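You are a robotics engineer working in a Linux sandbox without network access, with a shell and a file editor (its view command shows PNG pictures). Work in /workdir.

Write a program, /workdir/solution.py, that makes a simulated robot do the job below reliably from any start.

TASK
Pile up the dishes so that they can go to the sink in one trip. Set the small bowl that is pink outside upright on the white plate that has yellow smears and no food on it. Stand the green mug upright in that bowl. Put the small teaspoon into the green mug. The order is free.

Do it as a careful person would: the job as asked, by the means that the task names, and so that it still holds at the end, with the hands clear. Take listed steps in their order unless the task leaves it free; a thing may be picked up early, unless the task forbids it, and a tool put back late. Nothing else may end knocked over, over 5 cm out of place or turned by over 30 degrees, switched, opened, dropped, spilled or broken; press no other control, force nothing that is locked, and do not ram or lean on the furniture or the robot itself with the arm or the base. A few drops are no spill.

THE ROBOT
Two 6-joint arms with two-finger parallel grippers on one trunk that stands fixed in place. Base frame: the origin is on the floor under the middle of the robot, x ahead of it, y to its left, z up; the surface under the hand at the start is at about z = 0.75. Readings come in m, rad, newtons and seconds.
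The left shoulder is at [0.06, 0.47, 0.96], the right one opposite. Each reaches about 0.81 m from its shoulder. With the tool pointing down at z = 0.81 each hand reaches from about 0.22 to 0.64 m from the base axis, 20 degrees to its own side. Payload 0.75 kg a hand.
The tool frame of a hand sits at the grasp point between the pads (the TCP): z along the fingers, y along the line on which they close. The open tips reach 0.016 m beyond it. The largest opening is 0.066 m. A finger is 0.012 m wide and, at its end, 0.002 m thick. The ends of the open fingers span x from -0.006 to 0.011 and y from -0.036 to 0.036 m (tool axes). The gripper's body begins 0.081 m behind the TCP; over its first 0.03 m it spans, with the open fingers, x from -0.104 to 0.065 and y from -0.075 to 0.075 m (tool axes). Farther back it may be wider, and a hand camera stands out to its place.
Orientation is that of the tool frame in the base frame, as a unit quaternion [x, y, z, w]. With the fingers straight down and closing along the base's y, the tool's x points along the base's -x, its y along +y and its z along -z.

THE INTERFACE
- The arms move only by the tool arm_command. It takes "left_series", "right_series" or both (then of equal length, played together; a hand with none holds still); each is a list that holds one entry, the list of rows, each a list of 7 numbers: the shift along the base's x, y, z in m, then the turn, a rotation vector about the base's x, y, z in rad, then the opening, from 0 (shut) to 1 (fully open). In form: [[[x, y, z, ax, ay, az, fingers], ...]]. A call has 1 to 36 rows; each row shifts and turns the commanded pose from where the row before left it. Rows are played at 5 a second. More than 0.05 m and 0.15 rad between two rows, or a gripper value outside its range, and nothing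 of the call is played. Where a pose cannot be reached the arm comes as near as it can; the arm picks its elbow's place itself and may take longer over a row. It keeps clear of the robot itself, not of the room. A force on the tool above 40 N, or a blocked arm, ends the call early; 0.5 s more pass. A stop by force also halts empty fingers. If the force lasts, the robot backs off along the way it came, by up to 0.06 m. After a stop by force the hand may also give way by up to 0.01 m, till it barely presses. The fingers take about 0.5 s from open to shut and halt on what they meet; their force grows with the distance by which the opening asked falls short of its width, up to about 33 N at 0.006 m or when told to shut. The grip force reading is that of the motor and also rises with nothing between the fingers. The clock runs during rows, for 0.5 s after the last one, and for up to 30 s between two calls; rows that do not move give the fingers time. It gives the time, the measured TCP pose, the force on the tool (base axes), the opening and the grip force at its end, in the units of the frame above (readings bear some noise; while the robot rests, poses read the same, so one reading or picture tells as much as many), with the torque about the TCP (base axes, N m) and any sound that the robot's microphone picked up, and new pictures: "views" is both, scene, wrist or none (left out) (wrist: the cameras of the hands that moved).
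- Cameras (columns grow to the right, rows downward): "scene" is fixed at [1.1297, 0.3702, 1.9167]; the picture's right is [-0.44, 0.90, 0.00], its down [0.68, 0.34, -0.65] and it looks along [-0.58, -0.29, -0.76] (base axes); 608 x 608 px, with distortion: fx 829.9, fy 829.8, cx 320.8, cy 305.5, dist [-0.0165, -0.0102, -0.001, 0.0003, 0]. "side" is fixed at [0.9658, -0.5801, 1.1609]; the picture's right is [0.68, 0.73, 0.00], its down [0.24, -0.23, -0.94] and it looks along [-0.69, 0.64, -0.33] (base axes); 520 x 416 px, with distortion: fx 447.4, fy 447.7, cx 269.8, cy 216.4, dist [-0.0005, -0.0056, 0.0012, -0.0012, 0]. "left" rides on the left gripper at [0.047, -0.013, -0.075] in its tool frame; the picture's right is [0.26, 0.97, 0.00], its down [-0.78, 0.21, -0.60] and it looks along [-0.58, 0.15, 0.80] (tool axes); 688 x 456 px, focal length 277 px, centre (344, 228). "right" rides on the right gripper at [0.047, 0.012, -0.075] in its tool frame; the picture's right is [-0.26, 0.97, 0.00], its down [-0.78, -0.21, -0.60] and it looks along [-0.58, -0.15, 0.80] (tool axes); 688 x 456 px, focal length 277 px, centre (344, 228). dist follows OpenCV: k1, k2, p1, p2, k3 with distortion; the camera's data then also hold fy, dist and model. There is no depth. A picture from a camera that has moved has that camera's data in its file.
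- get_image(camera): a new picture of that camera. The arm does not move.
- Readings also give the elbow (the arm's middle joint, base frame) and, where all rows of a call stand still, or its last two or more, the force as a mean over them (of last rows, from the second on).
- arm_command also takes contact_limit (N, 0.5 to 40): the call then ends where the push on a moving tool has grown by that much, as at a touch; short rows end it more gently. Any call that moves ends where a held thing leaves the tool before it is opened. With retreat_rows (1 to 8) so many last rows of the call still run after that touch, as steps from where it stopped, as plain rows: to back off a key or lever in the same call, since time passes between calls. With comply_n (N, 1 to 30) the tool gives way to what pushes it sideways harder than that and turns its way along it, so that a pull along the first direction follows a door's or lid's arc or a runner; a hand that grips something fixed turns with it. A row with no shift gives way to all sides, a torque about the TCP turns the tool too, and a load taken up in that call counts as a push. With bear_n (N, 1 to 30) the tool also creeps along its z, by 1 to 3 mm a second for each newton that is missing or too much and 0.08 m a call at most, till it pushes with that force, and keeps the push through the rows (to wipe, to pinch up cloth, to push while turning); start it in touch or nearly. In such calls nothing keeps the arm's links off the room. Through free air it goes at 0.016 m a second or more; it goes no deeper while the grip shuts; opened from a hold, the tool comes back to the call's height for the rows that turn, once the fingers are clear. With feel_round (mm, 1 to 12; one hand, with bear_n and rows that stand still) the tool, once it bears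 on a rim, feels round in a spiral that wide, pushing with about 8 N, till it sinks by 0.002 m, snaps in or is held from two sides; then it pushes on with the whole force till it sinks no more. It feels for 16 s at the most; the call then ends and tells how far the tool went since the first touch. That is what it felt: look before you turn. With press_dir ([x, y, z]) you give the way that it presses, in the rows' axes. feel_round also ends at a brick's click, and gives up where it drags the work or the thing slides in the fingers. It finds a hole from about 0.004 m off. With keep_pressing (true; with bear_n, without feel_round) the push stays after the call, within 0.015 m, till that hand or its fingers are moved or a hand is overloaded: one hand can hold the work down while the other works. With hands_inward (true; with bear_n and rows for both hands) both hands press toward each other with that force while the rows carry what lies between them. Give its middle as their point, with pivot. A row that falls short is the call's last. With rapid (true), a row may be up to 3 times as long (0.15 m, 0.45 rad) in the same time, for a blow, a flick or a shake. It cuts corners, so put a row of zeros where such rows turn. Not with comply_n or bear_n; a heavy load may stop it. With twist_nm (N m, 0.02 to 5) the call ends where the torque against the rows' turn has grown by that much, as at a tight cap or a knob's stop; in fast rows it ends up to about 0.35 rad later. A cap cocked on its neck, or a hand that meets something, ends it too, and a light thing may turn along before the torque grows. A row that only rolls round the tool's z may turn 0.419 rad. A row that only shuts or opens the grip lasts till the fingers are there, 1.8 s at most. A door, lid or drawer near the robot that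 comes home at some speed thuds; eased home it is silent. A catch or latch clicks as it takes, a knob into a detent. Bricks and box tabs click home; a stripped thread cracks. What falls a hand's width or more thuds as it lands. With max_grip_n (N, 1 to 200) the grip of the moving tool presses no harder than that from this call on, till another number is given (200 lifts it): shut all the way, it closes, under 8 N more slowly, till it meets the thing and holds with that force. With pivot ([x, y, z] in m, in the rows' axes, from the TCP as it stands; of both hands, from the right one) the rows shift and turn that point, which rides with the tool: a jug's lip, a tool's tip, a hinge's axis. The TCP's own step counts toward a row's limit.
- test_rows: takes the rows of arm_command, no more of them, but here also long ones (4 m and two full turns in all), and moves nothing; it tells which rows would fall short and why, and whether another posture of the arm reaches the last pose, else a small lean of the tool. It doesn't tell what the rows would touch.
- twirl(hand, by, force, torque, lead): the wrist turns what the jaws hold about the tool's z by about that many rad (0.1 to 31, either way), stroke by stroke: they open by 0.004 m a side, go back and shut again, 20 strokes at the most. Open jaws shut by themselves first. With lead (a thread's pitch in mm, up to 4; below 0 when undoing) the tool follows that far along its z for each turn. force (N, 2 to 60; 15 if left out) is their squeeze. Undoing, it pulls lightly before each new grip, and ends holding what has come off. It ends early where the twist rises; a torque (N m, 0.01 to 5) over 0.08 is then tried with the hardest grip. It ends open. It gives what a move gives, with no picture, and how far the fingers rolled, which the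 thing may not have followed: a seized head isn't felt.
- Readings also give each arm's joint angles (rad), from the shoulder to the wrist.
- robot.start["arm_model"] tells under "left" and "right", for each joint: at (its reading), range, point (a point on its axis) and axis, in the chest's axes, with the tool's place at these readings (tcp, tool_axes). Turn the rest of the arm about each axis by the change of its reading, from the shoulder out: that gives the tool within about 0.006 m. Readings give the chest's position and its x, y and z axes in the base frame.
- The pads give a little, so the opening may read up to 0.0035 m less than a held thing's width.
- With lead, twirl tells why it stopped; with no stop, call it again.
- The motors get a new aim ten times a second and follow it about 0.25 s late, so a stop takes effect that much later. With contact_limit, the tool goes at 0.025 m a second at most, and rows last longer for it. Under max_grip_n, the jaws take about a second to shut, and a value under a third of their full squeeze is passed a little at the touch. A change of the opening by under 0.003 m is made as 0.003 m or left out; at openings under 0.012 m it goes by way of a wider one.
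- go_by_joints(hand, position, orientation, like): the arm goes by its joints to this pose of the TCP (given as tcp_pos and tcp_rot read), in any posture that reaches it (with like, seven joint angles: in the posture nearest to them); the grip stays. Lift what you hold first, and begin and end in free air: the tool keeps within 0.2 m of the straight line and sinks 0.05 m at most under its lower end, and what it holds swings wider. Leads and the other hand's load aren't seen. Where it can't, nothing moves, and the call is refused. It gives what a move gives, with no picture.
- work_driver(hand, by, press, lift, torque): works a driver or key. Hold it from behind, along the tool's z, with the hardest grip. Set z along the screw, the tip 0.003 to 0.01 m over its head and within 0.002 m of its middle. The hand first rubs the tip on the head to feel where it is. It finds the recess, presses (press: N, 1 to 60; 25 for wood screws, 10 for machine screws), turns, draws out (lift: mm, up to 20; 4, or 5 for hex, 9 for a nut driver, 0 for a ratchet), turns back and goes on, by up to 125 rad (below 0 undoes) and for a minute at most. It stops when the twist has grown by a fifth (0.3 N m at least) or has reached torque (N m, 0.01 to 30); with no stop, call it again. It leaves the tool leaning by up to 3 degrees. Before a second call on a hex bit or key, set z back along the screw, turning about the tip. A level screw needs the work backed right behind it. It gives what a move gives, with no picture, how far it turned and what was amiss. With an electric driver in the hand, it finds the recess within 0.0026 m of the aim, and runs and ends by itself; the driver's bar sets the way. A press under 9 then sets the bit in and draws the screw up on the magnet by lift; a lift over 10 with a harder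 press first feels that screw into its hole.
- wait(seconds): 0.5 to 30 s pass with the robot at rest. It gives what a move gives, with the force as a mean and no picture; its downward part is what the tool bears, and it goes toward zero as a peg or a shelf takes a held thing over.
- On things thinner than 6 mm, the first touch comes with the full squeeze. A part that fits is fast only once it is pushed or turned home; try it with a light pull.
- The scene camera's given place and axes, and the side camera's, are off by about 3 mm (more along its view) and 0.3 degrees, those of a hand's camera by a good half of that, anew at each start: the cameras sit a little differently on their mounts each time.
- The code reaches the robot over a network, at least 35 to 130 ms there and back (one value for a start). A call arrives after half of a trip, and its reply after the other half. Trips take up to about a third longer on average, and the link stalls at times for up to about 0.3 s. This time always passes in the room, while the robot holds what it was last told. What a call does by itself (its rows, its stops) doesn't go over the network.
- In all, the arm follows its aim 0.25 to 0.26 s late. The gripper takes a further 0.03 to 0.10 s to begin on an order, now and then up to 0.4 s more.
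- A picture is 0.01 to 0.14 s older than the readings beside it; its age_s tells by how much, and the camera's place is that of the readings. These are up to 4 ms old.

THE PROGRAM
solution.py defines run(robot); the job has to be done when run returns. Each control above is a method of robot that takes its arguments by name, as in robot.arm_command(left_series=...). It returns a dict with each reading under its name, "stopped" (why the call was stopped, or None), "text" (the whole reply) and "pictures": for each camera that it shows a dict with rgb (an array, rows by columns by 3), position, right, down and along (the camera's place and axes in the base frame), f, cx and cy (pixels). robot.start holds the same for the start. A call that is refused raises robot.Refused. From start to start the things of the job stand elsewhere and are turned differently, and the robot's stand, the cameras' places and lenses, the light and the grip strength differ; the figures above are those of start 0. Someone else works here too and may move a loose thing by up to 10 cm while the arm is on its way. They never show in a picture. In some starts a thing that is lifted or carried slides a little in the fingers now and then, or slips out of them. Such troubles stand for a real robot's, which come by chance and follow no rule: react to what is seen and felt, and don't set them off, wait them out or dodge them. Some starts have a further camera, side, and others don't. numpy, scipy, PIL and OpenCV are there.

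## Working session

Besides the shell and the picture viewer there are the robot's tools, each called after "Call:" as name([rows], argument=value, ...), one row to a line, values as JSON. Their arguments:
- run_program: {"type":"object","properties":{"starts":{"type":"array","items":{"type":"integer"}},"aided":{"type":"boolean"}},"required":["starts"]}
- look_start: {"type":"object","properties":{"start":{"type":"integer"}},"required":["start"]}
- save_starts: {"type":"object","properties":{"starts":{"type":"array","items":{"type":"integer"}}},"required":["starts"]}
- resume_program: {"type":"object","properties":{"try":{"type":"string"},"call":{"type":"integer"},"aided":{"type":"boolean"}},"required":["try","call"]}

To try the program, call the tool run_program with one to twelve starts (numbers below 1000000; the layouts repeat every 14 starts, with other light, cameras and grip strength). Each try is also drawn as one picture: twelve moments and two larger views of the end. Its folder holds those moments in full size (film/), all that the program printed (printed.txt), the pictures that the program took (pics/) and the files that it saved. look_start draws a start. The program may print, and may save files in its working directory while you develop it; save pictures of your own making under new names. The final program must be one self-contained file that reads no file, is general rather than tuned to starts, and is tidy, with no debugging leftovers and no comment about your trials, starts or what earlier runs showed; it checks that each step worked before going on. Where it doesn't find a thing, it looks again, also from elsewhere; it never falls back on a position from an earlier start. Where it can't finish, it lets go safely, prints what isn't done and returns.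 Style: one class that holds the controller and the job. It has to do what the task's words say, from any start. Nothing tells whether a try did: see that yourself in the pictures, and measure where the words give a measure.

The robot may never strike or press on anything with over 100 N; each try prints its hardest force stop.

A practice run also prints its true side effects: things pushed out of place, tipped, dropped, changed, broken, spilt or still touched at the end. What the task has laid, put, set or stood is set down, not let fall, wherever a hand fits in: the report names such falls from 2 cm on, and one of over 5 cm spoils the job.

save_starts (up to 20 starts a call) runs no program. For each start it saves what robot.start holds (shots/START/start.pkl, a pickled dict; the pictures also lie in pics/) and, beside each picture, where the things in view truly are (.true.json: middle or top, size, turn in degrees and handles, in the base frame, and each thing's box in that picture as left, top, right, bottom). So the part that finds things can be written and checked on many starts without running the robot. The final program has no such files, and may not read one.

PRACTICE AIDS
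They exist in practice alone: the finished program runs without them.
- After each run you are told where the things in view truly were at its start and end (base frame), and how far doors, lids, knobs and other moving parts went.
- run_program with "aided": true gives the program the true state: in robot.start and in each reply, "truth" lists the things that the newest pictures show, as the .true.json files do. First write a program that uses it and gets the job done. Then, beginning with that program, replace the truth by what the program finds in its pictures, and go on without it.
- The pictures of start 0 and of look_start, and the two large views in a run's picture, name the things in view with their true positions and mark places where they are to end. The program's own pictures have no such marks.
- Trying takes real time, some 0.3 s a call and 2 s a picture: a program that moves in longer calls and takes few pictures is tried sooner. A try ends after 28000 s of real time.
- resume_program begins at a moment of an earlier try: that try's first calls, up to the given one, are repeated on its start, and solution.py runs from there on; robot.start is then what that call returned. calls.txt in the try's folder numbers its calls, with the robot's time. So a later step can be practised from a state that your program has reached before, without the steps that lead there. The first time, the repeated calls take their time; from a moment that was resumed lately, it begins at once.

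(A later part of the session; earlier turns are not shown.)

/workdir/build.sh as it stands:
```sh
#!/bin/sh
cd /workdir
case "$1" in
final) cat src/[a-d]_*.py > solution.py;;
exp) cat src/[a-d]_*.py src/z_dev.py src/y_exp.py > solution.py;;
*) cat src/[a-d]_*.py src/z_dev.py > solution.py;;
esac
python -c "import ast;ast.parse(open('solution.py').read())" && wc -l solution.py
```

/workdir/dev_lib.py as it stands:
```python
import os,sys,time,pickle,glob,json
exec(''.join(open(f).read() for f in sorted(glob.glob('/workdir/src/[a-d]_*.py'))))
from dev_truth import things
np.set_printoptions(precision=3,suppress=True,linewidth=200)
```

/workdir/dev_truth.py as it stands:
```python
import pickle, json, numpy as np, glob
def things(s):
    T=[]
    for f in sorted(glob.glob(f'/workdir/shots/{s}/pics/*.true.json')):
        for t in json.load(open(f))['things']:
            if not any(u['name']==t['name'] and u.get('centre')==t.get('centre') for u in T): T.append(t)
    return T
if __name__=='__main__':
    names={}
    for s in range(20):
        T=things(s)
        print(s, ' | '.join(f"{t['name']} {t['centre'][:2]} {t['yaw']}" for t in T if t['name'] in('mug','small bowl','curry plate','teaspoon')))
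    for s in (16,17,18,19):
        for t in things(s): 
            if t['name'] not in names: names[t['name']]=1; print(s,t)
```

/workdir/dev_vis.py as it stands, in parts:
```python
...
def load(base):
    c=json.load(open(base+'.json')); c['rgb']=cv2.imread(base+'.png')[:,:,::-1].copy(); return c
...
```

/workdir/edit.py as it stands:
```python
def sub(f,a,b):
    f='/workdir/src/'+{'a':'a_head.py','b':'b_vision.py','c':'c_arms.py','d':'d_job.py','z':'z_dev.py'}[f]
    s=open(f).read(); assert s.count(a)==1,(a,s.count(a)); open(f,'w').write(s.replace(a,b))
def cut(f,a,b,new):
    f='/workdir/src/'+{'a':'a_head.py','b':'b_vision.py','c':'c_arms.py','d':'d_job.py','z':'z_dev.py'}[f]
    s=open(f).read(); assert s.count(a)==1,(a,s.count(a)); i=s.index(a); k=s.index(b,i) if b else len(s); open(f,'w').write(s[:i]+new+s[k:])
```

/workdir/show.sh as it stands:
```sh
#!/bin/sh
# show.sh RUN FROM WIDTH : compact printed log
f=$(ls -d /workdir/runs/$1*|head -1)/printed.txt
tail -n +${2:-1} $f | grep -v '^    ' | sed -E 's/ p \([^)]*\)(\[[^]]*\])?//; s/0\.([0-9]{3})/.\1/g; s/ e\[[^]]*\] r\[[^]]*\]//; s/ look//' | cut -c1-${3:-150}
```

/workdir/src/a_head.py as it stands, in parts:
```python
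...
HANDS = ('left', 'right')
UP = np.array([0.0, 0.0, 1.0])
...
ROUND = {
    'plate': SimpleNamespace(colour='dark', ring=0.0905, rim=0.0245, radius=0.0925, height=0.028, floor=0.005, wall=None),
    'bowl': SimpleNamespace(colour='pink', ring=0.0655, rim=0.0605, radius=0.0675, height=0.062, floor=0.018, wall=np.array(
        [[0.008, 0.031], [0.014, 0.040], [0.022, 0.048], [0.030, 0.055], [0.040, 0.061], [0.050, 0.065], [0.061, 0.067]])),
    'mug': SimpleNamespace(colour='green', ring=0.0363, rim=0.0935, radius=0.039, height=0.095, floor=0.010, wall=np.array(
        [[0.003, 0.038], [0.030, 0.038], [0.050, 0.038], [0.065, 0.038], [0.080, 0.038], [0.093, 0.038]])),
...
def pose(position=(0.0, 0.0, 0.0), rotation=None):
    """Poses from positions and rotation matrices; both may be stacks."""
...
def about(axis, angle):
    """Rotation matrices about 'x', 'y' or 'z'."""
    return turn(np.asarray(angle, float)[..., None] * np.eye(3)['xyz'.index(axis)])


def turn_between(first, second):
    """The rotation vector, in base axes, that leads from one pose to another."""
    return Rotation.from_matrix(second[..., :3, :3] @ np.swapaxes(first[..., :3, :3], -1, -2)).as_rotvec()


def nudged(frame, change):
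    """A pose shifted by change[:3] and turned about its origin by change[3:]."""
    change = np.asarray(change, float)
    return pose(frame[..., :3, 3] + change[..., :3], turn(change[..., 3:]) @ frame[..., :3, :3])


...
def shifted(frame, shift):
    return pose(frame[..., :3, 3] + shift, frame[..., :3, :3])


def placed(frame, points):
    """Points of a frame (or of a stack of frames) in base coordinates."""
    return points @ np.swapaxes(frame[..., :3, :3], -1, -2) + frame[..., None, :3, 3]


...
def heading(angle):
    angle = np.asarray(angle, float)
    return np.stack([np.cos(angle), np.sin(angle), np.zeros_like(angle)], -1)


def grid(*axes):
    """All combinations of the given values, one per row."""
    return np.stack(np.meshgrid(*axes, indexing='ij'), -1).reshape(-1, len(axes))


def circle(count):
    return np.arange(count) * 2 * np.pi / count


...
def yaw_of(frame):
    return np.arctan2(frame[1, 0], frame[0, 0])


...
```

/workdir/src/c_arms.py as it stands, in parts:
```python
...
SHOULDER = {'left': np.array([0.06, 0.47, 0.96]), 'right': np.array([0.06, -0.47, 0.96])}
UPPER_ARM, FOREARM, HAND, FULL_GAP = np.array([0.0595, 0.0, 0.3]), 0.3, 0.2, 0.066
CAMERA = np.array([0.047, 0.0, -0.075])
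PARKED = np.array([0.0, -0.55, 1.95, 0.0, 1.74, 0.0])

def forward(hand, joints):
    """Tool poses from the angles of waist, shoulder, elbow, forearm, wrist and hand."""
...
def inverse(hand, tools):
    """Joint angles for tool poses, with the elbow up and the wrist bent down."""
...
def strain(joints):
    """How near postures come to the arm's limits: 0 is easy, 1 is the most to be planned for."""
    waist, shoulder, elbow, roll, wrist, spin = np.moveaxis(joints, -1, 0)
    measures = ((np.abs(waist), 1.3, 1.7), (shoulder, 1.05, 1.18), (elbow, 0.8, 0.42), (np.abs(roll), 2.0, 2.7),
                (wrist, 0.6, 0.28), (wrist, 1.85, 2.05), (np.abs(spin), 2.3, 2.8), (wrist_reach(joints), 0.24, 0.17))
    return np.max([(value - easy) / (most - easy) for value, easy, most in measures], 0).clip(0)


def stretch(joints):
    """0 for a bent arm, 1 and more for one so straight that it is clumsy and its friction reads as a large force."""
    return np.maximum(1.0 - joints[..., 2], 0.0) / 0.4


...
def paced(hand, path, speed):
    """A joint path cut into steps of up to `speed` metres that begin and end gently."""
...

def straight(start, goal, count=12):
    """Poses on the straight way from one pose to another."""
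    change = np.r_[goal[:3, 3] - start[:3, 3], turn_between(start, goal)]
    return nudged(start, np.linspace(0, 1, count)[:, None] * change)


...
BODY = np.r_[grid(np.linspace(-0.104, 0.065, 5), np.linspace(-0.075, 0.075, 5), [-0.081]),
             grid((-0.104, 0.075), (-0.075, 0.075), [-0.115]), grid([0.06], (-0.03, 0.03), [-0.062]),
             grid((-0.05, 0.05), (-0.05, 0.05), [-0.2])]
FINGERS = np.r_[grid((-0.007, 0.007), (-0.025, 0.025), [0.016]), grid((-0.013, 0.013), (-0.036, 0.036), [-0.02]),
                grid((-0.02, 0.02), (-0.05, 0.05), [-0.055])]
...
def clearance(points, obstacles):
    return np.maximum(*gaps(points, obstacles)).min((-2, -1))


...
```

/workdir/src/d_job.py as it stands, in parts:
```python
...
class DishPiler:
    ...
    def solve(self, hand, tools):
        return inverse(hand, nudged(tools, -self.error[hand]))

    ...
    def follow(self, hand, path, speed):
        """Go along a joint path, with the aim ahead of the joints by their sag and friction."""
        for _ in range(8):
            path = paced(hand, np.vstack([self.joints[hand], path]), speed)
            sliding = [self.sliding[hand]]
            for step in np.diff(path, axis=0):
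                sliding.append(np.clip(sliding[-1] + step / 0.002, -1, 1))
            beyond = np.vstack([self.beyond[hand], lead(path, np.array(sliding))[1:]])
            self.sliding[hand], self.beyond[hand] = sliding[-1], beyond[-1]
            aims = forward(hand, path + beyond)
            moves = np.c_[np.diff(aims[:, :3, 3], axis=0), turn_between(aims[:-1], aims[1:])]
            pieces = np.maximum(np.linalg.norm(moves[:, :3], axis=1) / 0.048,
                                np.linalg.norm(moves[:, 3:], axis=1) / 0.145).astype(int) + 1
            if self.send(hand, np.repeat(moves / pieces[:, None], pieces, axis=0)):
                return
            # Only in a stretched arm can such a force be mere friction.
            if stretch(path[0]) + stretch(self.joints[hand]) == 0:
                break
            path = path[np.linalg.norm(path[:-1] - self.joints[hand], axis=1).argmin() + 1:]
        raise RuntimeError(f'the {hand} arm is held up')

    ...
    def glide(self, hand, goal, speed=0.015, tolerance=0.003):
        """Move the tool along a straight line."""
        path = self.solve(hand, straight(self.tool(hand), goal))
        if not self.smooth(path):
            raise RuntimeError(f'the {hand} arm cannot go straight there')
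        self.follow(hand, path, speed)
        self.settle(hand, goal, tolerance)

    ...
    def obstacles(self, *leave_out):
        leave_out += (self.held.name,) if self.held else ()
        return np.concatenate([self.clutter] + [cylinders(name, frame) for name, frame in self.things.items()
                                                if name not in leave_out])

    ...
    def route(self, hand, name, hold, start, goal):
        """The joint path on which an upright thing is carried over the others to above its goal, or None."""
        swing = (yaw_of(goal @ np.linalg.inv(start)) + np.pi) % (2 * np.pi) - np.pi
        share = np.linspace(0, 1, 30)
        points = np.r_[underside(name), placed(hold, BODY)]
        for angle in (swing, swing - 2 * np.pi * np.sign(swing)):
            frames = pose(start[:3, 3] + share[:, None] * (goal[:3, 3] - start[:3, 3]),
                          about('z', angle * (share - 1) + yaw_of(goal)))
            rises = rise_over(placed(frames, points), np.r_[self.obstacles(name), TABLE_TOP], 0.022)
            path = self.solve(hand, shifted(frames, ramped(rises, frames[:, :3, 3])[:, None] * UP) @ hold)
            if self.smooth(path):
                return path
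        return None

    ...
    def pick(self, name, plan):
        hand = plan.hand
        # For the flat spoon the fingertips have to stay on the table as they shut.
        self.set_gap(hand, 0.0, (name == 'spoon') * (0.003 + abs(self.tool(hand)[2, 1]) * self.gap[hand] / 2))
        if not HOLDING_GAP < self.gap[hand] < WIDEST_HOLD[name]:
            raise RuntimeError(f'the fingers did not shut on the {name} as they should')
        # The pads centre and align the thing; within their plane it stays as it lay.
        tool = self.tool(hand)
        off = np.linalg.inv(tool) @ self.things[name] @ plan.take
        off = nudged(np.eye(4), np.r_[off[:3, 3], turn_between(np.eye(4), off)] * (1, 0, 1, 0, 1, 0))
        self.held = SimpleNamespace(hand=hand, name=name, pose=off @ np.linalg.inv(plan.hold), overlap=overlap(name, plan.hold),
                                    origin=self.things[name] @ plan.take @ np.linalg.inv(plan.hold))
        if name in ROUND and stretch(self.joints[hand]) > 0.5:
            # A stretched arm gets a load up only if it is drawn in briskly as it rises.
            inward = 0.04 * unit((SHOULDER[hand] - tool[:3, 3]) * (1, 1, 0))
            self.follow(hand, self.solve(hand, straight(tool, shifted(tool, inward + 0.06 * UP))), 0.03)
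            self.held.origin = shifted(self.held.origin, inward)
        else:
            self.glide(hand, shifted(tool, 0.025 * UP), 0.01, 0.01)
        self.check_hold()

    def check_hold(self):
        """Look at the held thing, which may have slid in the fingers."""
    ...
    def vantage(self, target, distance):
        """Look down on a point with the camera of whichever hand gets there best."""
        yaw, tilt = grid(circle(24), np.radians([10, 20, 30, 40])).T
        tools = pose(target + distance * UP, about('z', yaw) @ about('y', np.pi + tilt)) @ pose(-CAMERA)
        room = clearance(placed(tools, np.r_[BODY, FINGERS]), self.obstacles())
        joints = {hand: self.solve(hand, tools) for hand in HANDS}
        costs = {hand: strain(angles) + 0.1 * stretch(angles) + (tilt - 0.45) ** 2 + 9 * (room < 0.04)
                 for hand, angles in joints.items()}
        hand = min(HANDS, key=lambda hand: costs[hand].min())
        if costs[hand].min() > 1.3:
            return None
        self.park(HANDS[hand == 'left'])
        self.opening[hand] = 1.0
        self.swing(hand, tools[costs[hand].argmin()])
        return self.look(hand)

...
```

```bash
cd /workdir && mkdir -p bak && cp -r src bak/src_030 && python - <<'E'
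from edit import *
sub('c','''def straight(start, goal, count=12):''','''def stair(hand, path):
    """A joint path as legs on which shoulder and elbow first rise together and then sink together.
    In a stretched arm their friction reads as a large force only while they slide opposite ways."""
    last = np.argmax(np.r_[np.abs(path[:-1, 2] - path[0, 2]) > 0.2, True])
    first_part = path[np.r_[0, :last + 1]]
    top = first_part.copy()
    top[:, 1:3] = top[:, 1:3].min(0)
    top[0, 1:3] -= 0.04
    tools, turns = forward(hand, top), forward(hand, first_part)[:, :3, :3]
    top = inverse(hand, pose(tools[:, :3, 3] + HAND * (turns[..., 2] - tools[:, :3, 2]), turns))
    return [np.r_[path[:1], top[:1]], top[:2], np.r_[top[1:], path[last:]]]


def straight(start, goal, count=12):''')
cut('d','''        for _ in range(8):
            path = paced(hand''','''            sliding = [self.sliding[hand]]''','''        path = np.vstack([self.joints[hand], path])
        heavy = self.held and self.held.name in ROUND and stretch(path[0]) > 0 and path[:, 1].min() < path[0, 1] - 0.005
        legs = stair(hand, path) if heavy else [path]
        for _ in range(6):
            path = np.concatenate([paced(hand, leg, speed) for leg in legs])
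''')
cut('d','''            if stretch(path[0]) + stretch(self.joints[hand]) == 0:''','''        raise RuntimeError(f'the {hand} arm is held up')''','''            if self.joints[hand][2] > BENT_ELBOW:
                break
            reached = np.linalg.norm(path[:-1] - self.joints[hand], axis=1).argmin()
            legs = stair(hand, np.vstack([self.joints[hand], path[reached + 1:]]))
''')
sub('c','''PARKED = np''','''BENT_ELBOW = 1.2
PARKED = np''')
cut('d','''        if name in ROUND and stretch(self.joints[hand]) > 0.5:''','''        self.check_hold()

    def check_hold''','''        self.glide(hand, shifted(tool, 0.025 * UP), 0.01, 0.01)
''')
sub('d','''                          about('z', angle * (share - 1) + yaw_of(goal)))
''','''                          about('z', angle * (share - 1) + yaw_of(goal)))
            frames = nudged(frames, np.outer(1 - share, np.r_[0.0, 0.0, 0.0, turn_between(frames[0], start)]))
''')
cut('d','''        yaw, tilt = grid(circle(24), np.radians([10, 20, 30, 40])).T''','''        hand = min(HANDS, key=lambda hand: costs''','''        yaw, tilt, short = grid(circle(24), np.radians([10, 20, 30, 40, 50]), (0.0, 0.18, 0.36)).T
        cameras = target + distance * (UP + short[:, None] * heading(yaw))
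        tools = pose(cameras, about('z', yaw) @ about('y', np.pi + tilt)) @ pose(-CAMERA)
        room = clearance(placed(tools, np.r_[BODY, FINGERS]), self.obstacles())
        joints = {hand: self.solve(hand, tools) for hand in HANDS}
        costs = {hand: strain(angles) + 0.3 * stretch(angles) + (tilt - 0.45 - short) ** 2 + short + 9 * (room < 0.04)
                 for hand, angles in joints.items()}
''')
E
sed -n '/def follow/,/def settle/p' src/d_job.py
cat > src/y_exp.py <<'E'

class _Exp(_Dev):
    def run(self):
        log, snaps = _pickle.load(open('/workdir/runs/RUNDIR/log.pkl', 'rb'))


_Job = _Exp
E
python - <<'E'
from dev_lib import *
for s in range(14):
    T=json.load(open(glob.glob(f'/workdir/shots/{s}/pics/*scene*.true.json')[0])) if glob.glob(f'/workdir/shots/{s}/pics/*scene*.true.json') else None
    if T is None: print(os.listdir(f'/workdir/shots/{s}')); break
    T=T['things'] if isinstance(T,dict) else T
    print(s,{t['name']:np.round(t['centre'][:2],2).tolist() for t in T if t['name'] in('curry plate','small bowl','teaspoon','mug')})
E
```

```text
    def follow(self, hand, path, speed):
        """Go along a joint path, with the aim ahead of the joints by their sag and friction."""
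        path = np.vstack([self.joints[hand], path])
        heavy = self.held and self.held.name in ROUND and stretch(path[0]) > 0 and path[:, 1].min() < path[0, 1] - 0.005
        legs = stair(hand, path) if heavy else [path]
        for _ in range(6):
            path = np.concatenate([paced(hand, leg, speed) for leg in legs])
            sliding = [self.sliding[hand]]
            for step in np.diff(path, axis=0):
                sliding.append(np.clip(sliding[-1] + step / 0.002, -1, 1))
            beyond = np.vstack([self.beyond[hand], lead(path, np.array(sliding))[1:]])
            self.sliding[hand], self.beyond[hand] = sliding[-1], beyond[-1]
            aims = forward(hand, path + beyond)
            moves = np.c_[np.diff(aims[:, :3, 3], axis=0), turn_between(aims[:-1], aims[1:])]
            pieces = np.maximum(np.linalg.norm(moves[:, :3], axis=1) / 0.048,
                                np.linalg.norm(moves[:, 3:], axis=1) / 0.145).astype(int) + 1
            if self.send(hand, np.repeat(moves / pieces[:, None], pieces, axis=0)):
                return
            # Only in a stretched arm can such a force be mere friction.
            if self.joints[hand][2] > BENT_ELBOW:
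                break
            reached = np.linalg.norm(path[:-1] - self.joints[hand], axis=1).argmin()
            legs = stair(hand, np.vstack([self.joints[hand], path[reached + 1:]]))
        raise RuntimeError(f'the {hand} arm is held up')

    def settle(self, hand, goal, tolerance=0.003):
0 {'small bowl': [0.43, 0.22], 'curry plate': [0.29, -0.05], 'mug': [0.49, 0.01], 'teaspoon': [0.64, -0.11]}
1 {'small bowl': [0.32, 0.14], 'curry plate': [0.35, -0.16], 'mug': [0.66, 0.28], 'teaspoon': [0.61, -0.24]}
2 {'small bowl': [0.35, 0.04], 'curry plate': [0.3, -0.2], 'mug': [0.62, 0.28], 'teaspoon': [0.62, -0.11]}
3 {'small bowl': [0.28, 0.18], 'curry plate': [0.37, -0.14], 'mug': [0.5, 0.17], 'teaspoon': [0.64, -0.21]}
4 {'small bowl': [0.41, 0.22], 'curry plate': [0.35, -0.03], 'mug': [0.59, 0.11], 'teaspoon': [0.54, -0.09]}
5 {'small bowl': [0.39, 0.25], 'curry plate': [0.38, -0.11], 'mug': [0.45, 0.08], 'teaspoon': [0.62, -0.11]}
6 {'small bowl': [0.33, 0.24], 'curry plate': [0.29, -0.01], 'mug': [0.66, 0.15], 'teaspoon': [0.58, -0.07]}
7 {'small bowl': [0.26, 0.16], 'curry plate': [0.29, -0.12], 'mug': [0.66, 0.32], 'teaspoon': [0.58, -0.16]}
8 {'small bowl': [0.28, 0.15], 'curry plate': [0.34, -0.22], 'mug': [0.66, 0.22], 'teaspoon': [0.62, -0.37]}
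9 {'small bowl': [0.33, 0.2], 'curry plate': [0.3, -0.18], 'mug': [0.66, 0.28], 'teaspoon': [0.56, -0.22]}
10 {'small bowl': [0.28, -0.03], 'curry plate': [0.34, -0.3], 'mug': [0.52, -0.23], 'teaspoon': [0.62, -0.24]}
11 {'small bowl': [0.42, 0.14], 'curry plate': [0.3, -0.1], 'mug': [0.64, 0.09], 'teaspoon': [0.53, -0.12]}
12 {'small bowl': [0.43, 0.15], 'curry plate': [0.29, -0.09], 'mug': [0.66, 0.32], 'teaspoon': [0.65, -0.12]}
13 {'small bowl': [0.34, 0.23], 'curry plate': [0.34, -0.06], 'mug': [0.66, 0.32], 'teaspoon': [0.62, -0.2]}
```

```bash
cd /workdir && ./build.sh
```

```text
1682 solution.py
```

Call:
run_program(starts=[121,127,113,92], aided=true)

```text
start 121: the program ran to its end; ended at 178 s after 120 calls; force stops 0; side effects: none; picture: runs/031_start121/film.png
truly, at the start (base frame, m): small bowl middle [0.328, 0.2, 0.781], turned -44.0 degrees; curry plate middle [0.303, -0.177, 0.764], turned -85.0 degrees; mug middle [0.566, 0.007, 0.797], turned 92.0 degrees; teaspoon middle [0.56, -0.215, 0.757], turned 66.0 degrees; toothpick holder middle [0.279, -0.361, 0.764], turned -46.0 degrees; tumbler middle [0.53, 0.295, 0.796], turned -90.0 degrees; holder cap middle [0.255, -0.384, 0.764], turned -49.0 degrees; mug middle [0.665, 0.275, 0.797], turned 110.0 degrees
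truly, at the end (base frame, m): small bowl middle [0.301, -0.18, 0.786], turned -33.0 degrees; curry plate middle [0.303, -0.177, 0.764], turned -85.0 degrees; mug middle [0.301, -0.172, 0.821], turned 98.0 degrees; teaspoon middle [0.315, -0.201, 0.843], turned 121.0 degrees; jug lid middle [0.482, -0.602, 0.97], turned 28.0 degrees; holder cap middle [0.255, -0.384, 0.764], turned -49.0 degrees; toothpick holder middle [0.279, -0.361, 0.764], turned -46.0 degrees; water jug middle [0.46, -0.614, 0.859], turned 28.0 degrees; yoghurt plate middle [0.296, -0.705, 0.764], turned -15.0 degrees; jug lid middle [0.551, -0.77, 0.997], turned 2.0 degrees
                                                                                                                                                                                                                                                                                                                                                                                                                                                                                                                                                                                                                                                                                                                                                                                                                                                                                                                                                                                                                                                                                                                                                                                                                                                                                                                                                                                                                                                                                                                                                                                                                                                                                                                                                                                                             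                                                                                                                                                                                                                                                                                                                                                                                                                                                                                                                                                                                                                                                                                                             
TILTS {'b': 0, 'p': 0, 'm': 3, 's': 65}
END calls 120 clock 178.1 cpu 20

start 127: the program ran to its end; ended at 100 s after 65 calls; force stops 0; side effects: none; picture: runs/031_start127/film.png
truly, at the start (base frame, m): small bowl middle [0.316, 0.138, 0.781], turned -136.0 degrees; curry plate middle [0.348, -0.159, 0.764], turned -64.0 degrees; mug middle [0.606, -0.073, 0.797], turned -130.0 degrees; teaspoon middle [0.613, -0.237, 0.757], turned -27.0 degrees; tumbler middle [0.53, 0.295, 0.796], turned -90.0 degrees; toothpick holder middle [0.279, -0.361, 0.764], turned -46.0 degrees; holder cap middle [0.255, -0.384, 0.764], turned -49.0 degrees; mug middle [0.665, 0.275, 0.797], turned 110.0 degrees
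truly, at the end (base frame, m): small bowl middle [0.354, -0.159, 0.786], turned 171.0 degrees; curry plate middle [0.348, -0.163, 0.764], turned -63.0 degrees; mug middle [0.701, -0.076, 0.797], turned -127.0 degrees; teaspoon middle [0.613, -0.237, 0.757], turned -27.0 degrees; jug lid middle [0.482, -0.602, 0.97], turned 28.0 degrees; holder cap middle [0.255, -0.384, 0.764], turned -49.0 degrees; water jug middle [0.46, -0.614, 0.859], turned 28.0 degrees; toothpick holder middle [0.279, -0.361, 0.764], turned -46.0 degrees; yoghurt plate middle [0.296, -0.705, 0.764], turned -15.0 degrees; jug lid middle [0.551, -0.77, 0.997], turned 2.0 degrees
                                                                                                                                                                                                                                                                                                                                                                                                                                                                                                                                                                                                                                                                                                                                                                                                                                                                                                                                                                                                                                                                                                                                                                                                                                                                                                                                                                                                                                                                                                                                                                                                                                                                                                                                                                                                          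                                                                                                                                                                                                                                                                                                                                                                                                                                                                                                                                                                                                                                                                                                                   
TILTS {'b': 0, 'p': 0, 'm': 0, 's': 0}
END calls 65 clock 89.8 cpu 20

start 113: the program ran to its end; ended at 218 s after 136 calls; force stops 0; side effects: none; picture: runs/031_start113/film.png
truly, at the start (base frame, m): small bowl middle [0.316, 0.138, 0.781], turned -136.0 degrees; curry plate middle [0.348, -0.159, 0.764], turned -64.0 degrees; mug middle [0.606, -0.073, 0.797], turned -130.0 degrees; teaspoon middle [0.613, -0.237, 0.757], turned -27.0 degrees; toothpick holder middle [0.279, -0.361, 0.764], turned -46.0 degrees; holder cap middle [0.255, -0.384, 0.764], turned -49.0 degrees; tumbler middle [0.53, 0.295, 0.796], turned -90.0 degrees
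truly, at the end (base frame, m): small bowl middle [0.354, -0.153, 0.786], turned 179.0 degrees; curry plate middle [0.348, -0.159, 0.764], turned -64.0 degrees; mug middle [0.36, -0.159, 0.822], turned -72.0 degrees; teaspoon middle [0.34, -0.13, 0.844], turned -55.0 degrees; jug lid middle [0.482, -0.602, 0.97], turned 28.0 degrees; holder cap middle [0.255, -0.384, 0.764], turned -49.0 degrees; water jug middle [0.46, -0.614, 0.859], turned 28.0 degrees; toothpick holder middle [0.279, -0.361, 0.764], turned -46.0 degrees; yoghurt plate middle [0.296, -0.705, 0.764], turned -15.0 degrees; jug lid middle [0.551, -0.77, 0.997], turned 2.0 degrees
                                                                                                                                                                                                                                                                                                                                                                                                                                                                                                                                                                                                                                                                                                                                                                                                                                                                                                                                                                                                                                                                                                                                                                                                                                                                                                                                                                                                                                                                                                                                                                                                                                                                                                                                                                                                              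                                                                                                                                                                                                                                                                                                                                                                                                                                                                                                                                                                                                                                                                                                            
TILTS {'b': 0, 'p': 0, 'm': 8, 's': 65}
END calls 136 clock 217.7 cpu 21

start 92: the program ran to its end; ended at 276 s after 170 calls; force stops 2, the hardest at 40 N; side effects: none; picture: runs/031_start92/film.png
truly, at the start (base frame, m): small bowl middle [0.278, 0.146, 0.781], turned 94.0 degrees; curry plate middle [0.34, -0.224, 0.764], turned -120.0 degrees; mug middle [0.648, -0.099, 0.797], turned -139.0 degrees; teaspoon middle [0.621, -0.366, 0.757], turned -177.0 degrees; toothpick holder middle [0.278, -0.411, 0.764], turned -46.0 degrees; chicken scrap middle [0.63, -0.482, 0.765], turned -117.0 degrees; jug lid middle [0.482, -0.652, 0.97], turned 28.0 degrees; tumbler middle [0.53, 0.245, 0.796], turned -90.0 degrees; chicken bone middle [0.645, -0.489, 0.766], turned -142.0 degrees; chicken scrap middle [0.651, -0.509, 0.767], turned -70.0 degrees; flatbread piece middle [0.665, -0.492, 0.758]; chicken scrap middle [0.672, -0.495, 0.765], turned -105.0 degrees
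truly, at the end (base frame, m): small bowl middle [0.342, -0.214, 0.786], turned 81.0 degrees; curry plate middle [0.34, -0.224, 0.764], turned -120.0 degrees; mug middle [0.348, -0.221, 0.821], turned -62.0 degrees; teaspoon middle [0.326, -0.195, 0.844], turned -9.0 degrees; jug lid middle [0.482, -0.652, 0.97], turned 28.0 degrees; holder cap middle [0.254, -0.434, 0.764], turned -49.0 degrees; toothpick holder middle [0.278, -0.411, 0.764], turned -46.0 degrees; water jug middle [0.46, -0.664, 0.859], turned 28.0 degrees; yoghurt plate middle [0.296, -0.755, 0.764], turned -15.0 degrees
                                                                                                                                                                                                                                                                                                                                                                                                                                                                                                                                                                                                                                                                                                                                                                                                                                                                                                                                                                                                                                                                                                                                                                                                                                                                                                                                                                                                                                                                                                                                                                                                                                                                                                                                                                                                                                                                       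                                                                                                                                                                                                                                                                                                                                                                                                                                                                                                                                                                                                                                                  
TILTS {'b': 0, 'p': 0, 'm': 7, 's': 101}
END calls 170 clock 276.0 cpu 28
```

```bash
cd /workdir && ./show.sh 031_start127 1 140 | cut -c1-140 | head -50; echo; ./show.sh 030_start127 12 140 | grep -v STOPPED | head -24; ./show.sh 031_start92 12 120 | grep -v ' S:' 
```

```text
3 8s SURVEY m (.611 -.056 .750 t0)[17 31 0 T0] b (.308 .140 .750 t0)[-8 2 0 T0]
UNDONE ['bowl', 'mug', 'spoon']
PLAN bowl right 0.09 direct elbow 1.11 tilt 20 20 
6 16s r S:bmp W:b g.0499 b (.308 .140 .750 t0)[-8 2 0 T0]
10 20s r S:bmp W:b g.0499 b (.308 .140 .750 t0)[-8 2 0 T0]
15 24s r S:bmp W:b g.0499 b (.308 .140 .750 t0)[-8 2 -0 T0]
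20 30s r S:bmp W:b g.0096 b* (.311 .141 .772 t1)[-9 2 -1 T1]
21 SLIDE bowl [-14.  -7.   9.] g.0036 T5 z.840
25 38s r S:bmp W:bmp g.0036 b* (.341 -.148 .788 t4)[-11 2 -9 T5]
28 40s r S:bmp W:bp g.0036 b* (.340 -.161 .809 t2)[-11 -1 -4 T1]
31 43s r S:bmp W:bmp g.0036 b* (.341 -.156 .783 t3)[-10 1 0 T4]
36 land [ 8.3  4.3  2.4  0.1 -1.1]
40 58s SURVEY m (.611 -.056 .750 t0)[-7 2 0 T0] b (.344 -.158 .755 t0)[-10 1 -0 T0]
UNDONE ['mug', 'spoon']
44 68s r S:bmp W:m g.0660 b (.344 -.158 .755 t0)[-10 1 -0 T0]
PLAN mug right 4.78 direct elbow 1.00 tilt 45 45 
47 76s r S:bmp W:m g.0420 m (.611 -.056 .750 t0)[-7 2 1 T0]
50 78s r S:bmp W:m g.0420 m (.704 -.059 .750 t0)[-9 2 0 T0]
Trouble: no hand can bring the mug to the bowl
55 90s SURVEY m (.704 -.059 .750 t0)[-9 2 0 T0] b (.344 -.158 .755 t0)[-10 1 -0 T0] s (.607 -.234 .750 t0)[-6 3 0 T0]
UNDONE ['mug', 'spoon']
Trouble: no hand can bring the mug to the bowl
56 90s SURVEY m (.705 -.059 .750 t0)[-9 2 0 T0] b (.344 -.158 .755 t0)[-10 1 -0 T0] s (.607 -.234 .750 t0)[-6 3 0 T0]
UNDONE ['mug', 'spoon']
Trouble: no hand can bring the mug to the bowl
57 90s SURVEY m (.704 -.059 .750 t0)[-9 2 0 T0] b (.344 -.158 .755 t0)[-10 1 -0 T0] s (.607 -.234 .750 t0)[-6 3 0 T0]
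UNDONE ['mug', 'spoon']
Trouble: no hand can bring the mug to the bowl
58 90s SURVEY m (.704 -.059 .750 t0)[-9 2 0 T0] b (.344 -.158 .755 t0)[-10 1 -0 T0] s (.607 -.234 .750 t0)[-6 3 0 T0]
UNDONE ['mug', 'spoon']
Trouble: no hand can bring the mug to the bowl
59 90s SURVEY m (.705 -.059 .750 t0)[-9 2 0 T0] b (.344 -.158 .755 t0)[-10 1 -0 T0] s (.607 -.234 .750 t0)[-6 3 0 T0]
UNDONE ['mug', 'spoon']
Trouble: no hand can bring the mug to the bowl
60 90s SURVEY m (.705 -.059 .750 t0)[-9 2 0 T0] b (.344 -.158 .755 t0)[-10 1 -0 T0] s (.607 -.234 .750 t0)[-6 3 0 T0]
UNDONE ['mug', 'spoon']
Trouble: no hand can bring the mug to the bowl
61 90s SURVEY m (.704 -.059 .750 t0)[-9 2 0 T0] b (.344 -.158 .755 t0)[-10 1 0 T0] s (.607 -.234 .750 t0)[-6 3 0 T0]
UNDONE ['mug', 'spoon']
Trouble: no hand can bring the mug to the bowl
62 90s SURVEY m (.704 -.059 .750 t0)[-9 2 0 T0] b (.344 -.158 .755 t0)[-10 1 -0 T0] s (.607 -.234 .750 t0)[-6 3 0 T0]
UNDONE ['mug', 'spoon']
Trouble: no hand can bring the mug to the bowl
63 90s SURVEY m (.704 -.059 .750 t0)[-9 2 0 T0] b (.344 -.158 .755 t0)[-10 1 -0 T0] s (.607 -.234 .750 t0)[-6 3 0 T0]
UNDONE ['mug', 'spoon']
Trouble: no hand can bring the mug to the bowl
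64 90s SURVEY m (.705 -.059 .750 t0)[-9 2 0 T0] b (.344 -.158 .755 t0)[-10 1 -0 T0] s (.607 -.234 .750 t0)[-6 3 0 T0]
UNDONE ['mug', 'spoon']
Trouble: no hand can bring the mug to the bowl
65 90s SURVEY m (.705 -.059 .750 t0)[-9 2 0 T0] b (.344 -.158 .755 t0)[-10 1 -0 T0] s (.607 -.234 .750 t0)[-6 3 0 T0]

35 55s SURVEY m (.611 -.056 .750 t0)[17 31 0 T0] b (.342 -.155 .755 t0)[-9 1 -0 T0]
UNDONE ['mug', 'spoon']
39 64s r S:bmp W:bmp g.0660 b (.342 -.155 .755 t0)[-9 1 -0 T0]
PLAN mug right 2.92 direct elbow 1.01 tilt 40 40 
43 73s r S:bmp W:m g.0420 m (.611 -.056 .750 t0)[-7 2 1 T0]
Trouble: the right arm was stopped: stopped in row 25 (right hand): the arm was blocked; the commanded pose is now the measured one
Trouble: the right arm was stopped: stopped in row 25 (right hand): the arm was blocked; the commanded pose is now the measured one
57 132s SURVEY m (.611 -.056 .750 t0)[-7 2 0 T0] b (.342 -.155 .755 t0)[-9 1 -0 T0]
UNDONE ['mug', 'spoon']
PLAN mug right 3.79 direct elbow 0.95 tilt 40 40 
60 139s r S:bmp W:m g.0418 m (.611 -.056 .750 t0)[-8 2 0 T0]
63 141s r S:bmp W:m g.0418 m (.611 -.056 .750 t0)[-8 2 0 T0]
70 148s r S:bmp W:m g.0418 m (.611 -.057 .750 t0)[-8 2 0 T0]
73 SLIDE mug [-6. -4.  5.] g.0048 T4 z.803
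75 153s r S:bmp W:m g.0048 m* (.612 -.050 .756 t2)[-9 1 -0 T4]
78 155s r S:bmp W:m g.0048 m* (.613 -.055 .775 t1)[-9 2 0 T2]
81 157s r S:bmp W:m g.0048 m* (.610 -.057 .772 t0)[-9 1 -0 T1]
87 land [11.2  9.3  5.4  0.6]
91 174s SURVEY m (.609 -.050 .750 t0)[-10 3 0 T0] b (.341 -.155 .755 t0)[-10 1 -0 T0]
UNDONE ['mug', 'spoon']
PLAN mug right 2.91 direct elbow 1.00 tilt 40 40 
94 180s r S:bmp W:m g.0420 m (.609 -.051 .750 t0)[-9 3 0 T0]
97 182s r S:bmp W:m g.0420 m (.609 -.051 .750 t0)[-10 3 0 T0]
102 187s r S:bmp W:m g.0420 m (.609 -.051 .750 t0)[-9 3 0 T0]
38 58s SURVEY m (.667 -.092 .750 t0)[6 -7 0 T0] b (.341 -.229 .755 t0)[2 -8 0 T0] s (.622 -.375 .750 t0)[1 -9 0 T0]
UNDONE ['mug', 'spoon']
PLAN mug right 8.73 direct elbow 0.77 tilt 45 45 
51 STOPPED stopped in row 14 (right hand): the held thing left the tool; the comm
Trouble: the right arm was stopped: stopped in row 14 (right hand): the held thing left the tool; the commanded pose is 
52 SLIDE mug [ 7. -0.  0.] g.0000 T0 z.797
56 91s SURVEY m (.636 -.025 .750 t0)[4 -6 0 T0] b (.341 -.229 .755 t0)[2 -8 0 T0] s (.622 -.375 .750 t0)[1 -9 0 T0]
UNDONE ['mug', 'spoon']
PLAN mug right 6.79 direct elbow 0.83 tilt 45 45 
71 STOPPED stopped in row 9 (right hand): the force on the tool passed its limit 
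89 land [ 9.6  6.5  2.7  1.4  0.5 -0.3]
93 157s SURVEY m (.343 -.205 .773 t8)[-1 -8 -2 T7] b (.343 -.221 .755 t0)[1 -7 0 T0] s (.622 -.375 .750 t0)[1 -9 0 T0]
UNDONE ['spoon']
PLAN spoon right 5.53 relay elbow 1.21 tilt 27 27 along -33 skew -30
95 166s sight z.853 s (.627 -.365 .744 t2)[6 1 -6 T0]
97 168s sight z.784 s (.625 -.369 .744 t2)[4 -3 -6 T0]
107 land [17.  15.2 11.6  7.   3.6  0.4 -2.9 -3.3 -3.4 -3.2]
108 178s sight z.767 s (.624 -.369 .749 t1)[3 -3 -1 T0]
114 SLIDE spoon [-0.  4. 12.] g.0023 T95 z.776
125 land [ 9.5  5.5  1.4 -0.3]
129 208s SURVEY m (.342 -.203 .773 t8)[-1 -6 -3 T7] b (.343 -.222 .755 t0)[1 -8 0 T0] s (.511 -.292 .750 t0)[6 -0 0 T13]
UNDONE ['spoon']
PLAN spoon right 0.93 direct elbow 1.74 tilt 18 54 along -33 skew 0
134 221s sight z.850 s (.507 -.299 .746 t2)[2 -7 -4 T13]
136 224s sight z.793 s (.507 -.299 .744 t3)[2 -7 -6 T13]
143 land [18.1 14.6  9.2  4.9  4.8  4.9  4.9]
144 231s sight z.767 s (.505 -.303 .750 t2)[0 -11 -0 T13]
145 STOPPED stopped in row 4 (right hand): the force on the tool passed its limit 
150 SLIDE spoon [ 7. -2.  1.] g.0016 T104 z.958
151 SLIDE spoon [  5.  -9. -12.] g.0016 T99 z1.011
155 SLIDE spoon [ 8. -1.  0.] g.0016 T99 z.971
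162 land [ 3.5 -1.5]
166 267s SURVEY m (.340 -.206 .773 t7)[-1 -7 -2 T7] b (.343 -.222 .755 t0)[1 -8 0 T0]
UNDONE []
TILTS {'b': 0, 'p': 0, 'm': 7, 's': 101}
END calls 170 clock 276.0 cpu 28
```

```bash
cd /workdir && cat > dev_n1.py <<'E'
from dev_lib import *
NM={'curry plate':'plate','small bowl':'bowl','mug':'mug','teaspoon':'spoon'}
nr=0;out=[]
for d in sorted(glob.glob('runs/*/log.pkl')):
    tag=d.split('/')[1]
    try: log,snaps=pickle.load(open(d,'rb'))
    except Exception as e: continue
    last={};nr+=1
    for n,name,kw,rep in log:
        T=rep.get('truth')
        if isinstance(T,dict): T=T.get('things')
        for t in T or []:
            if t['name'] not in NM or (t['name']=='mug' and abs(t['yaw']-110)<0.2 and t['centre'][0]>0.6): continue
            k=NM[t['name']]; c=np.array(t['centre'])
            if k in last and abs(c[2]-last[k][0][2])<0.0015 and c[2]<0.80 and np.linalg.norm(c-last[k][0])>0.025 and min(rep.get('left_finger_gap',1),rep.get('right_finger_gap',1))>0.03 and last[k][2]>0.03:
                D=lambda p:min(np.linalg.norm((p-SHOULDER[h])[:2]) for h in HANDS)
                out.append((k,tag,n,last[k][0][:2],c[:2],np.linalg.norm(c-last[k][0]),D(last[k][0]),D(c),np.hypot(*c[:2]),t['yaw']-last[k][1]))
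            last[k]=(c,t['yaw'],min(rep.get('left_finger_gap',1),rep.get('right_finger_gap',1)) if 'clock' in rep else (last[k][2] if k in last else 1))
print(nr)
for o in sorted(out,key=lambda o:(o[0],o[7])): print(o[0],o[1],o[2],o[3],o[4],'d %.3f D %.3f->%.3f R %.3f yaw %.0f'%o[5:])
E
python dev_n1.py; python - <<'E'
import pickle
s=pickle.load(open('/workdir/shots/0/start.pkl','rb'))
m=s['arm_model']['right']
print(m if not isinstance(m,dict) else {k:(v if k!='joints' else [(j['range']) for j in v]) for k,v in m.items()})
E
```

```text
125
bowl 013_start33 7 [0.389 0.251] [0.33  0.266] d 0.061 D 0.395->0.338 R 0.424 yaw 1
bowl 015_start47 7 [0.389 0.251] [0.387 0.331] d 0.080 D 0.395->0.355 R 0.509 yaw -2
bowl 010_start4 7 [0.387 0.271] [0.375 0.296] d 0.028 D 0.383->0.360 R 0.478 yaw 0
bowl 012_start6 7 [0.33  0.241] [0.284 0.176] d 0.080 D 0.354->0.370 R 0.334 yaw 3
bowl 030_start130 7 [0.412 0.218] [0.383 0.278] d 0.067 D 0.433->0.376 R 0.473 yaw -1
bowl 025_start97 7 [0.342 0.226] [0.398 0.299] d 0.092 D 0.373->0.379 R 0.498 yaw 2
bowl 015_start61 7 [0.389 0.251] [0.415 0.336] d 0.089 D 0.395->0.379 R 0.534 yaw 0
bowl 031_start113 5 [0.328 0.171] [0.338 0.197] d 0.028 D 0.402->0.390 R 0.391 yaw -1
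bowl 015_start55 7 [0.342 0.226] [0.295 0.151] d 0.089 D 0.373->0.396 R 0.331 yaw 1
bowl 031_start113 4 [0.316 0.138] [0.328 0.171] d 0.035 D 0.419->0.402 R 0.370 yaw 1
bowl 017_start88 30 [0.403 0.224] [0.407 0.25 ] d 0.026 D 0.422->0.411 R 0.478 yaw 0
bowl 017_start88 28 [0.394 0.157] [0.402 0.212] d 0.056 D 0.458->0.428 R 0.454 yaw -1
bowl 025_start105 7 [0.257 0.155] [0.271 0.092] d 0.065 D 0.372->0.433 R 0.286 yaw 2
bowl 013_start38 7 [ 0.278 -0.033] [ 0.313 -0.109] d 0.084 D 0.488->0.441 R 0.331 yaw 1
bowl 012_start4 7 [0.412 0.218] [0.466 0.254] d 0.065 D 0.433->0.460 R 0.531 yaw -3
bowl 015_start57 4 [0.316 0.138] [0.371 0.115] d 0.060 D 0.419->0.472 R 0.388 yaw 1
bowl 007_start10 7 [ 0.278 -0.033] [ 0.316 -0.061] d 0.047 D 0.488->0.483 R 0.322 yaw 2
bowl 014_start52 7 [ 0.278 -0.033] [ 0.344 -0.02 ] d 0.067 D 0.488->0.532 R 0.345 yaw -4
bowl 015_start54 7 [0.432 0.154] [0.406 0.062] d 0.096 D 0.488->0.535 R 0.411 yaw -1
bowl 013_start40 7 [0.432 0.154] [0.528 0.171] d 0.097 D 0.488->0.555 R 0.555 yaw -3
mug 017_start87 56 [0.504 0.168] [0.499 0.217] d 0.049 D 0.537->0.507 R 0.544 yaw -2
mug 017_start94 37 [ 0.519 -0.212] [ 0.51  -0.178] d 0.035 D 0.527->0.536 R 0.540 yaw 0
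mug 016_start70 36 [0.492 0.008] [0.438 0.017] d 0.055 D 0.633->0.590 R 0.438 yaw 0
mug 016_start47 38 [0.454 0.084] [0.511 0.06 ] d 0.062 D 0.552->0.610 R 0.515 yaw 4
mug 014_start51 36 [ 0.556 -0.052] [ 0.55  -0.086] d 0.035 D 0.649->0.623 R 0.557 yaw 0
mug 016_start76 38 [0.649 0.147] [0.595 0.141] d 0.054 D 0.672->0.628 R 0.611 yaw 0
mug 031_start121 38 [0.566 0.007] [0.485 0.001] d 0.081 D 0.686->0.633 R 0.485 yaw 3
mug 014_start51 34 [0.566 0.007] [ 0.556 -0.051] d 0.059 D 0.686->0.649 R 0.558 yaw -2
mug 028_start109 40 [0.643 0.088] [0.57  0.062] d 0.077 D 0.697->0.653 R 0.573 yaw -2
mug 014_start46 39 [0.589 0.112] [0.63  0.145] d 0.053 D 0.639->0.656 R 0.646 yaw 4
mug 012_start8 36 [ 0.648 -0.099] [ 0.643 -0.154] d 0.055 D 0.695->0.663 R 0.661 yaw -1
mug 016_start64 43 [ 0.648 -0.099] [ 0.598 -0.06 ] d 0.063 D 0.695->0.676 R 0.601 yaw 1
mug 030_start121 40 [0.566 0.007] [0.643 0.062] d 0.095 D 0.686->0.712 R 0.646 yaw 2
mug 017_start92 43 [ 0.648 -0.099] [ 0.638 -0.034] d 0.066 D 0.695->0.724 R 0.639 yaw -9
mug 031_start127 48 [ 0.606 -0.073] [ 0.701 -0.076] d 0.095 D 0.675->0.752 R 0.705 yaw 3
spoon 015_start59 104 [ 0.471 -0.298] [ 0.424 -0.311] d 0.049 D 0.446->0.397 R 0.526 yaw 5
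spoon 015_start58 69 [ 0.617 -0.111] [ 0.53  -0.154] d 0.097 D 0.663->0.566 R 0.552 yaw 1
spoon 016_start74 68 [ 0.541 -0.087] [ 0.579 -0.12 ] d 0.050 D 0.615->0.626 R 0.591 yaw 8
spoon 028_start112 70 [ 0.644 -0.107] [ 0.554 -0.084] d 0.093 D 0.688->0.627 R 0.560 yaw 12
spoon 025_start106 91 [ 0.621 -0.366] [ 0.669 -0.294] d 0.087 D 0.571->0.634 R 0.731 yaw -1
{'at': [1.05156, 0.2508, 0.0, 1.24966, 0.0007, 1.65265, 1.04947], 'range': [[-3.05433, 3.05433], [-1.81514, 1.22173], [0.0, 0.0], [0.03491, 3.10669], [-3.05433, 3.05433], [-1.8326, 2.19911], [-3.05433, 3.05433]], 'point': [[0.06, -0.47, -0.048], [0.06, -0.47, 0.0], [0.06, -0.47, 0.0], [0.1256, -0.3553, 0.2758], [0.2245, -0.1821, 0.2899], [0.274, -0.0955, 0.2969], [0.2734, -0.0965, 0.1922]], 'axis': [[0.0, 0.0, 1.0], [-0.8682, 0.4962, 0.0], [0.0, 0.0, 0.0], [-0.8682, 0.4962, 0.0], [0.495, 0.8661, 0.0703], [-0.8682, 0.4961, 0.0006], [-0.0062, -0.0097, -0.9999]], 'slides': [False, False, False, False, False, False, False], 'tcp': [0.2729, -0.0974, 0.0972], 'tool_axes': [[-1.0, -0.0014, 0.0055], [-0.0015, 1.0, -0.0097], [-0.0054, -0.0097, -0.9999]]}
```

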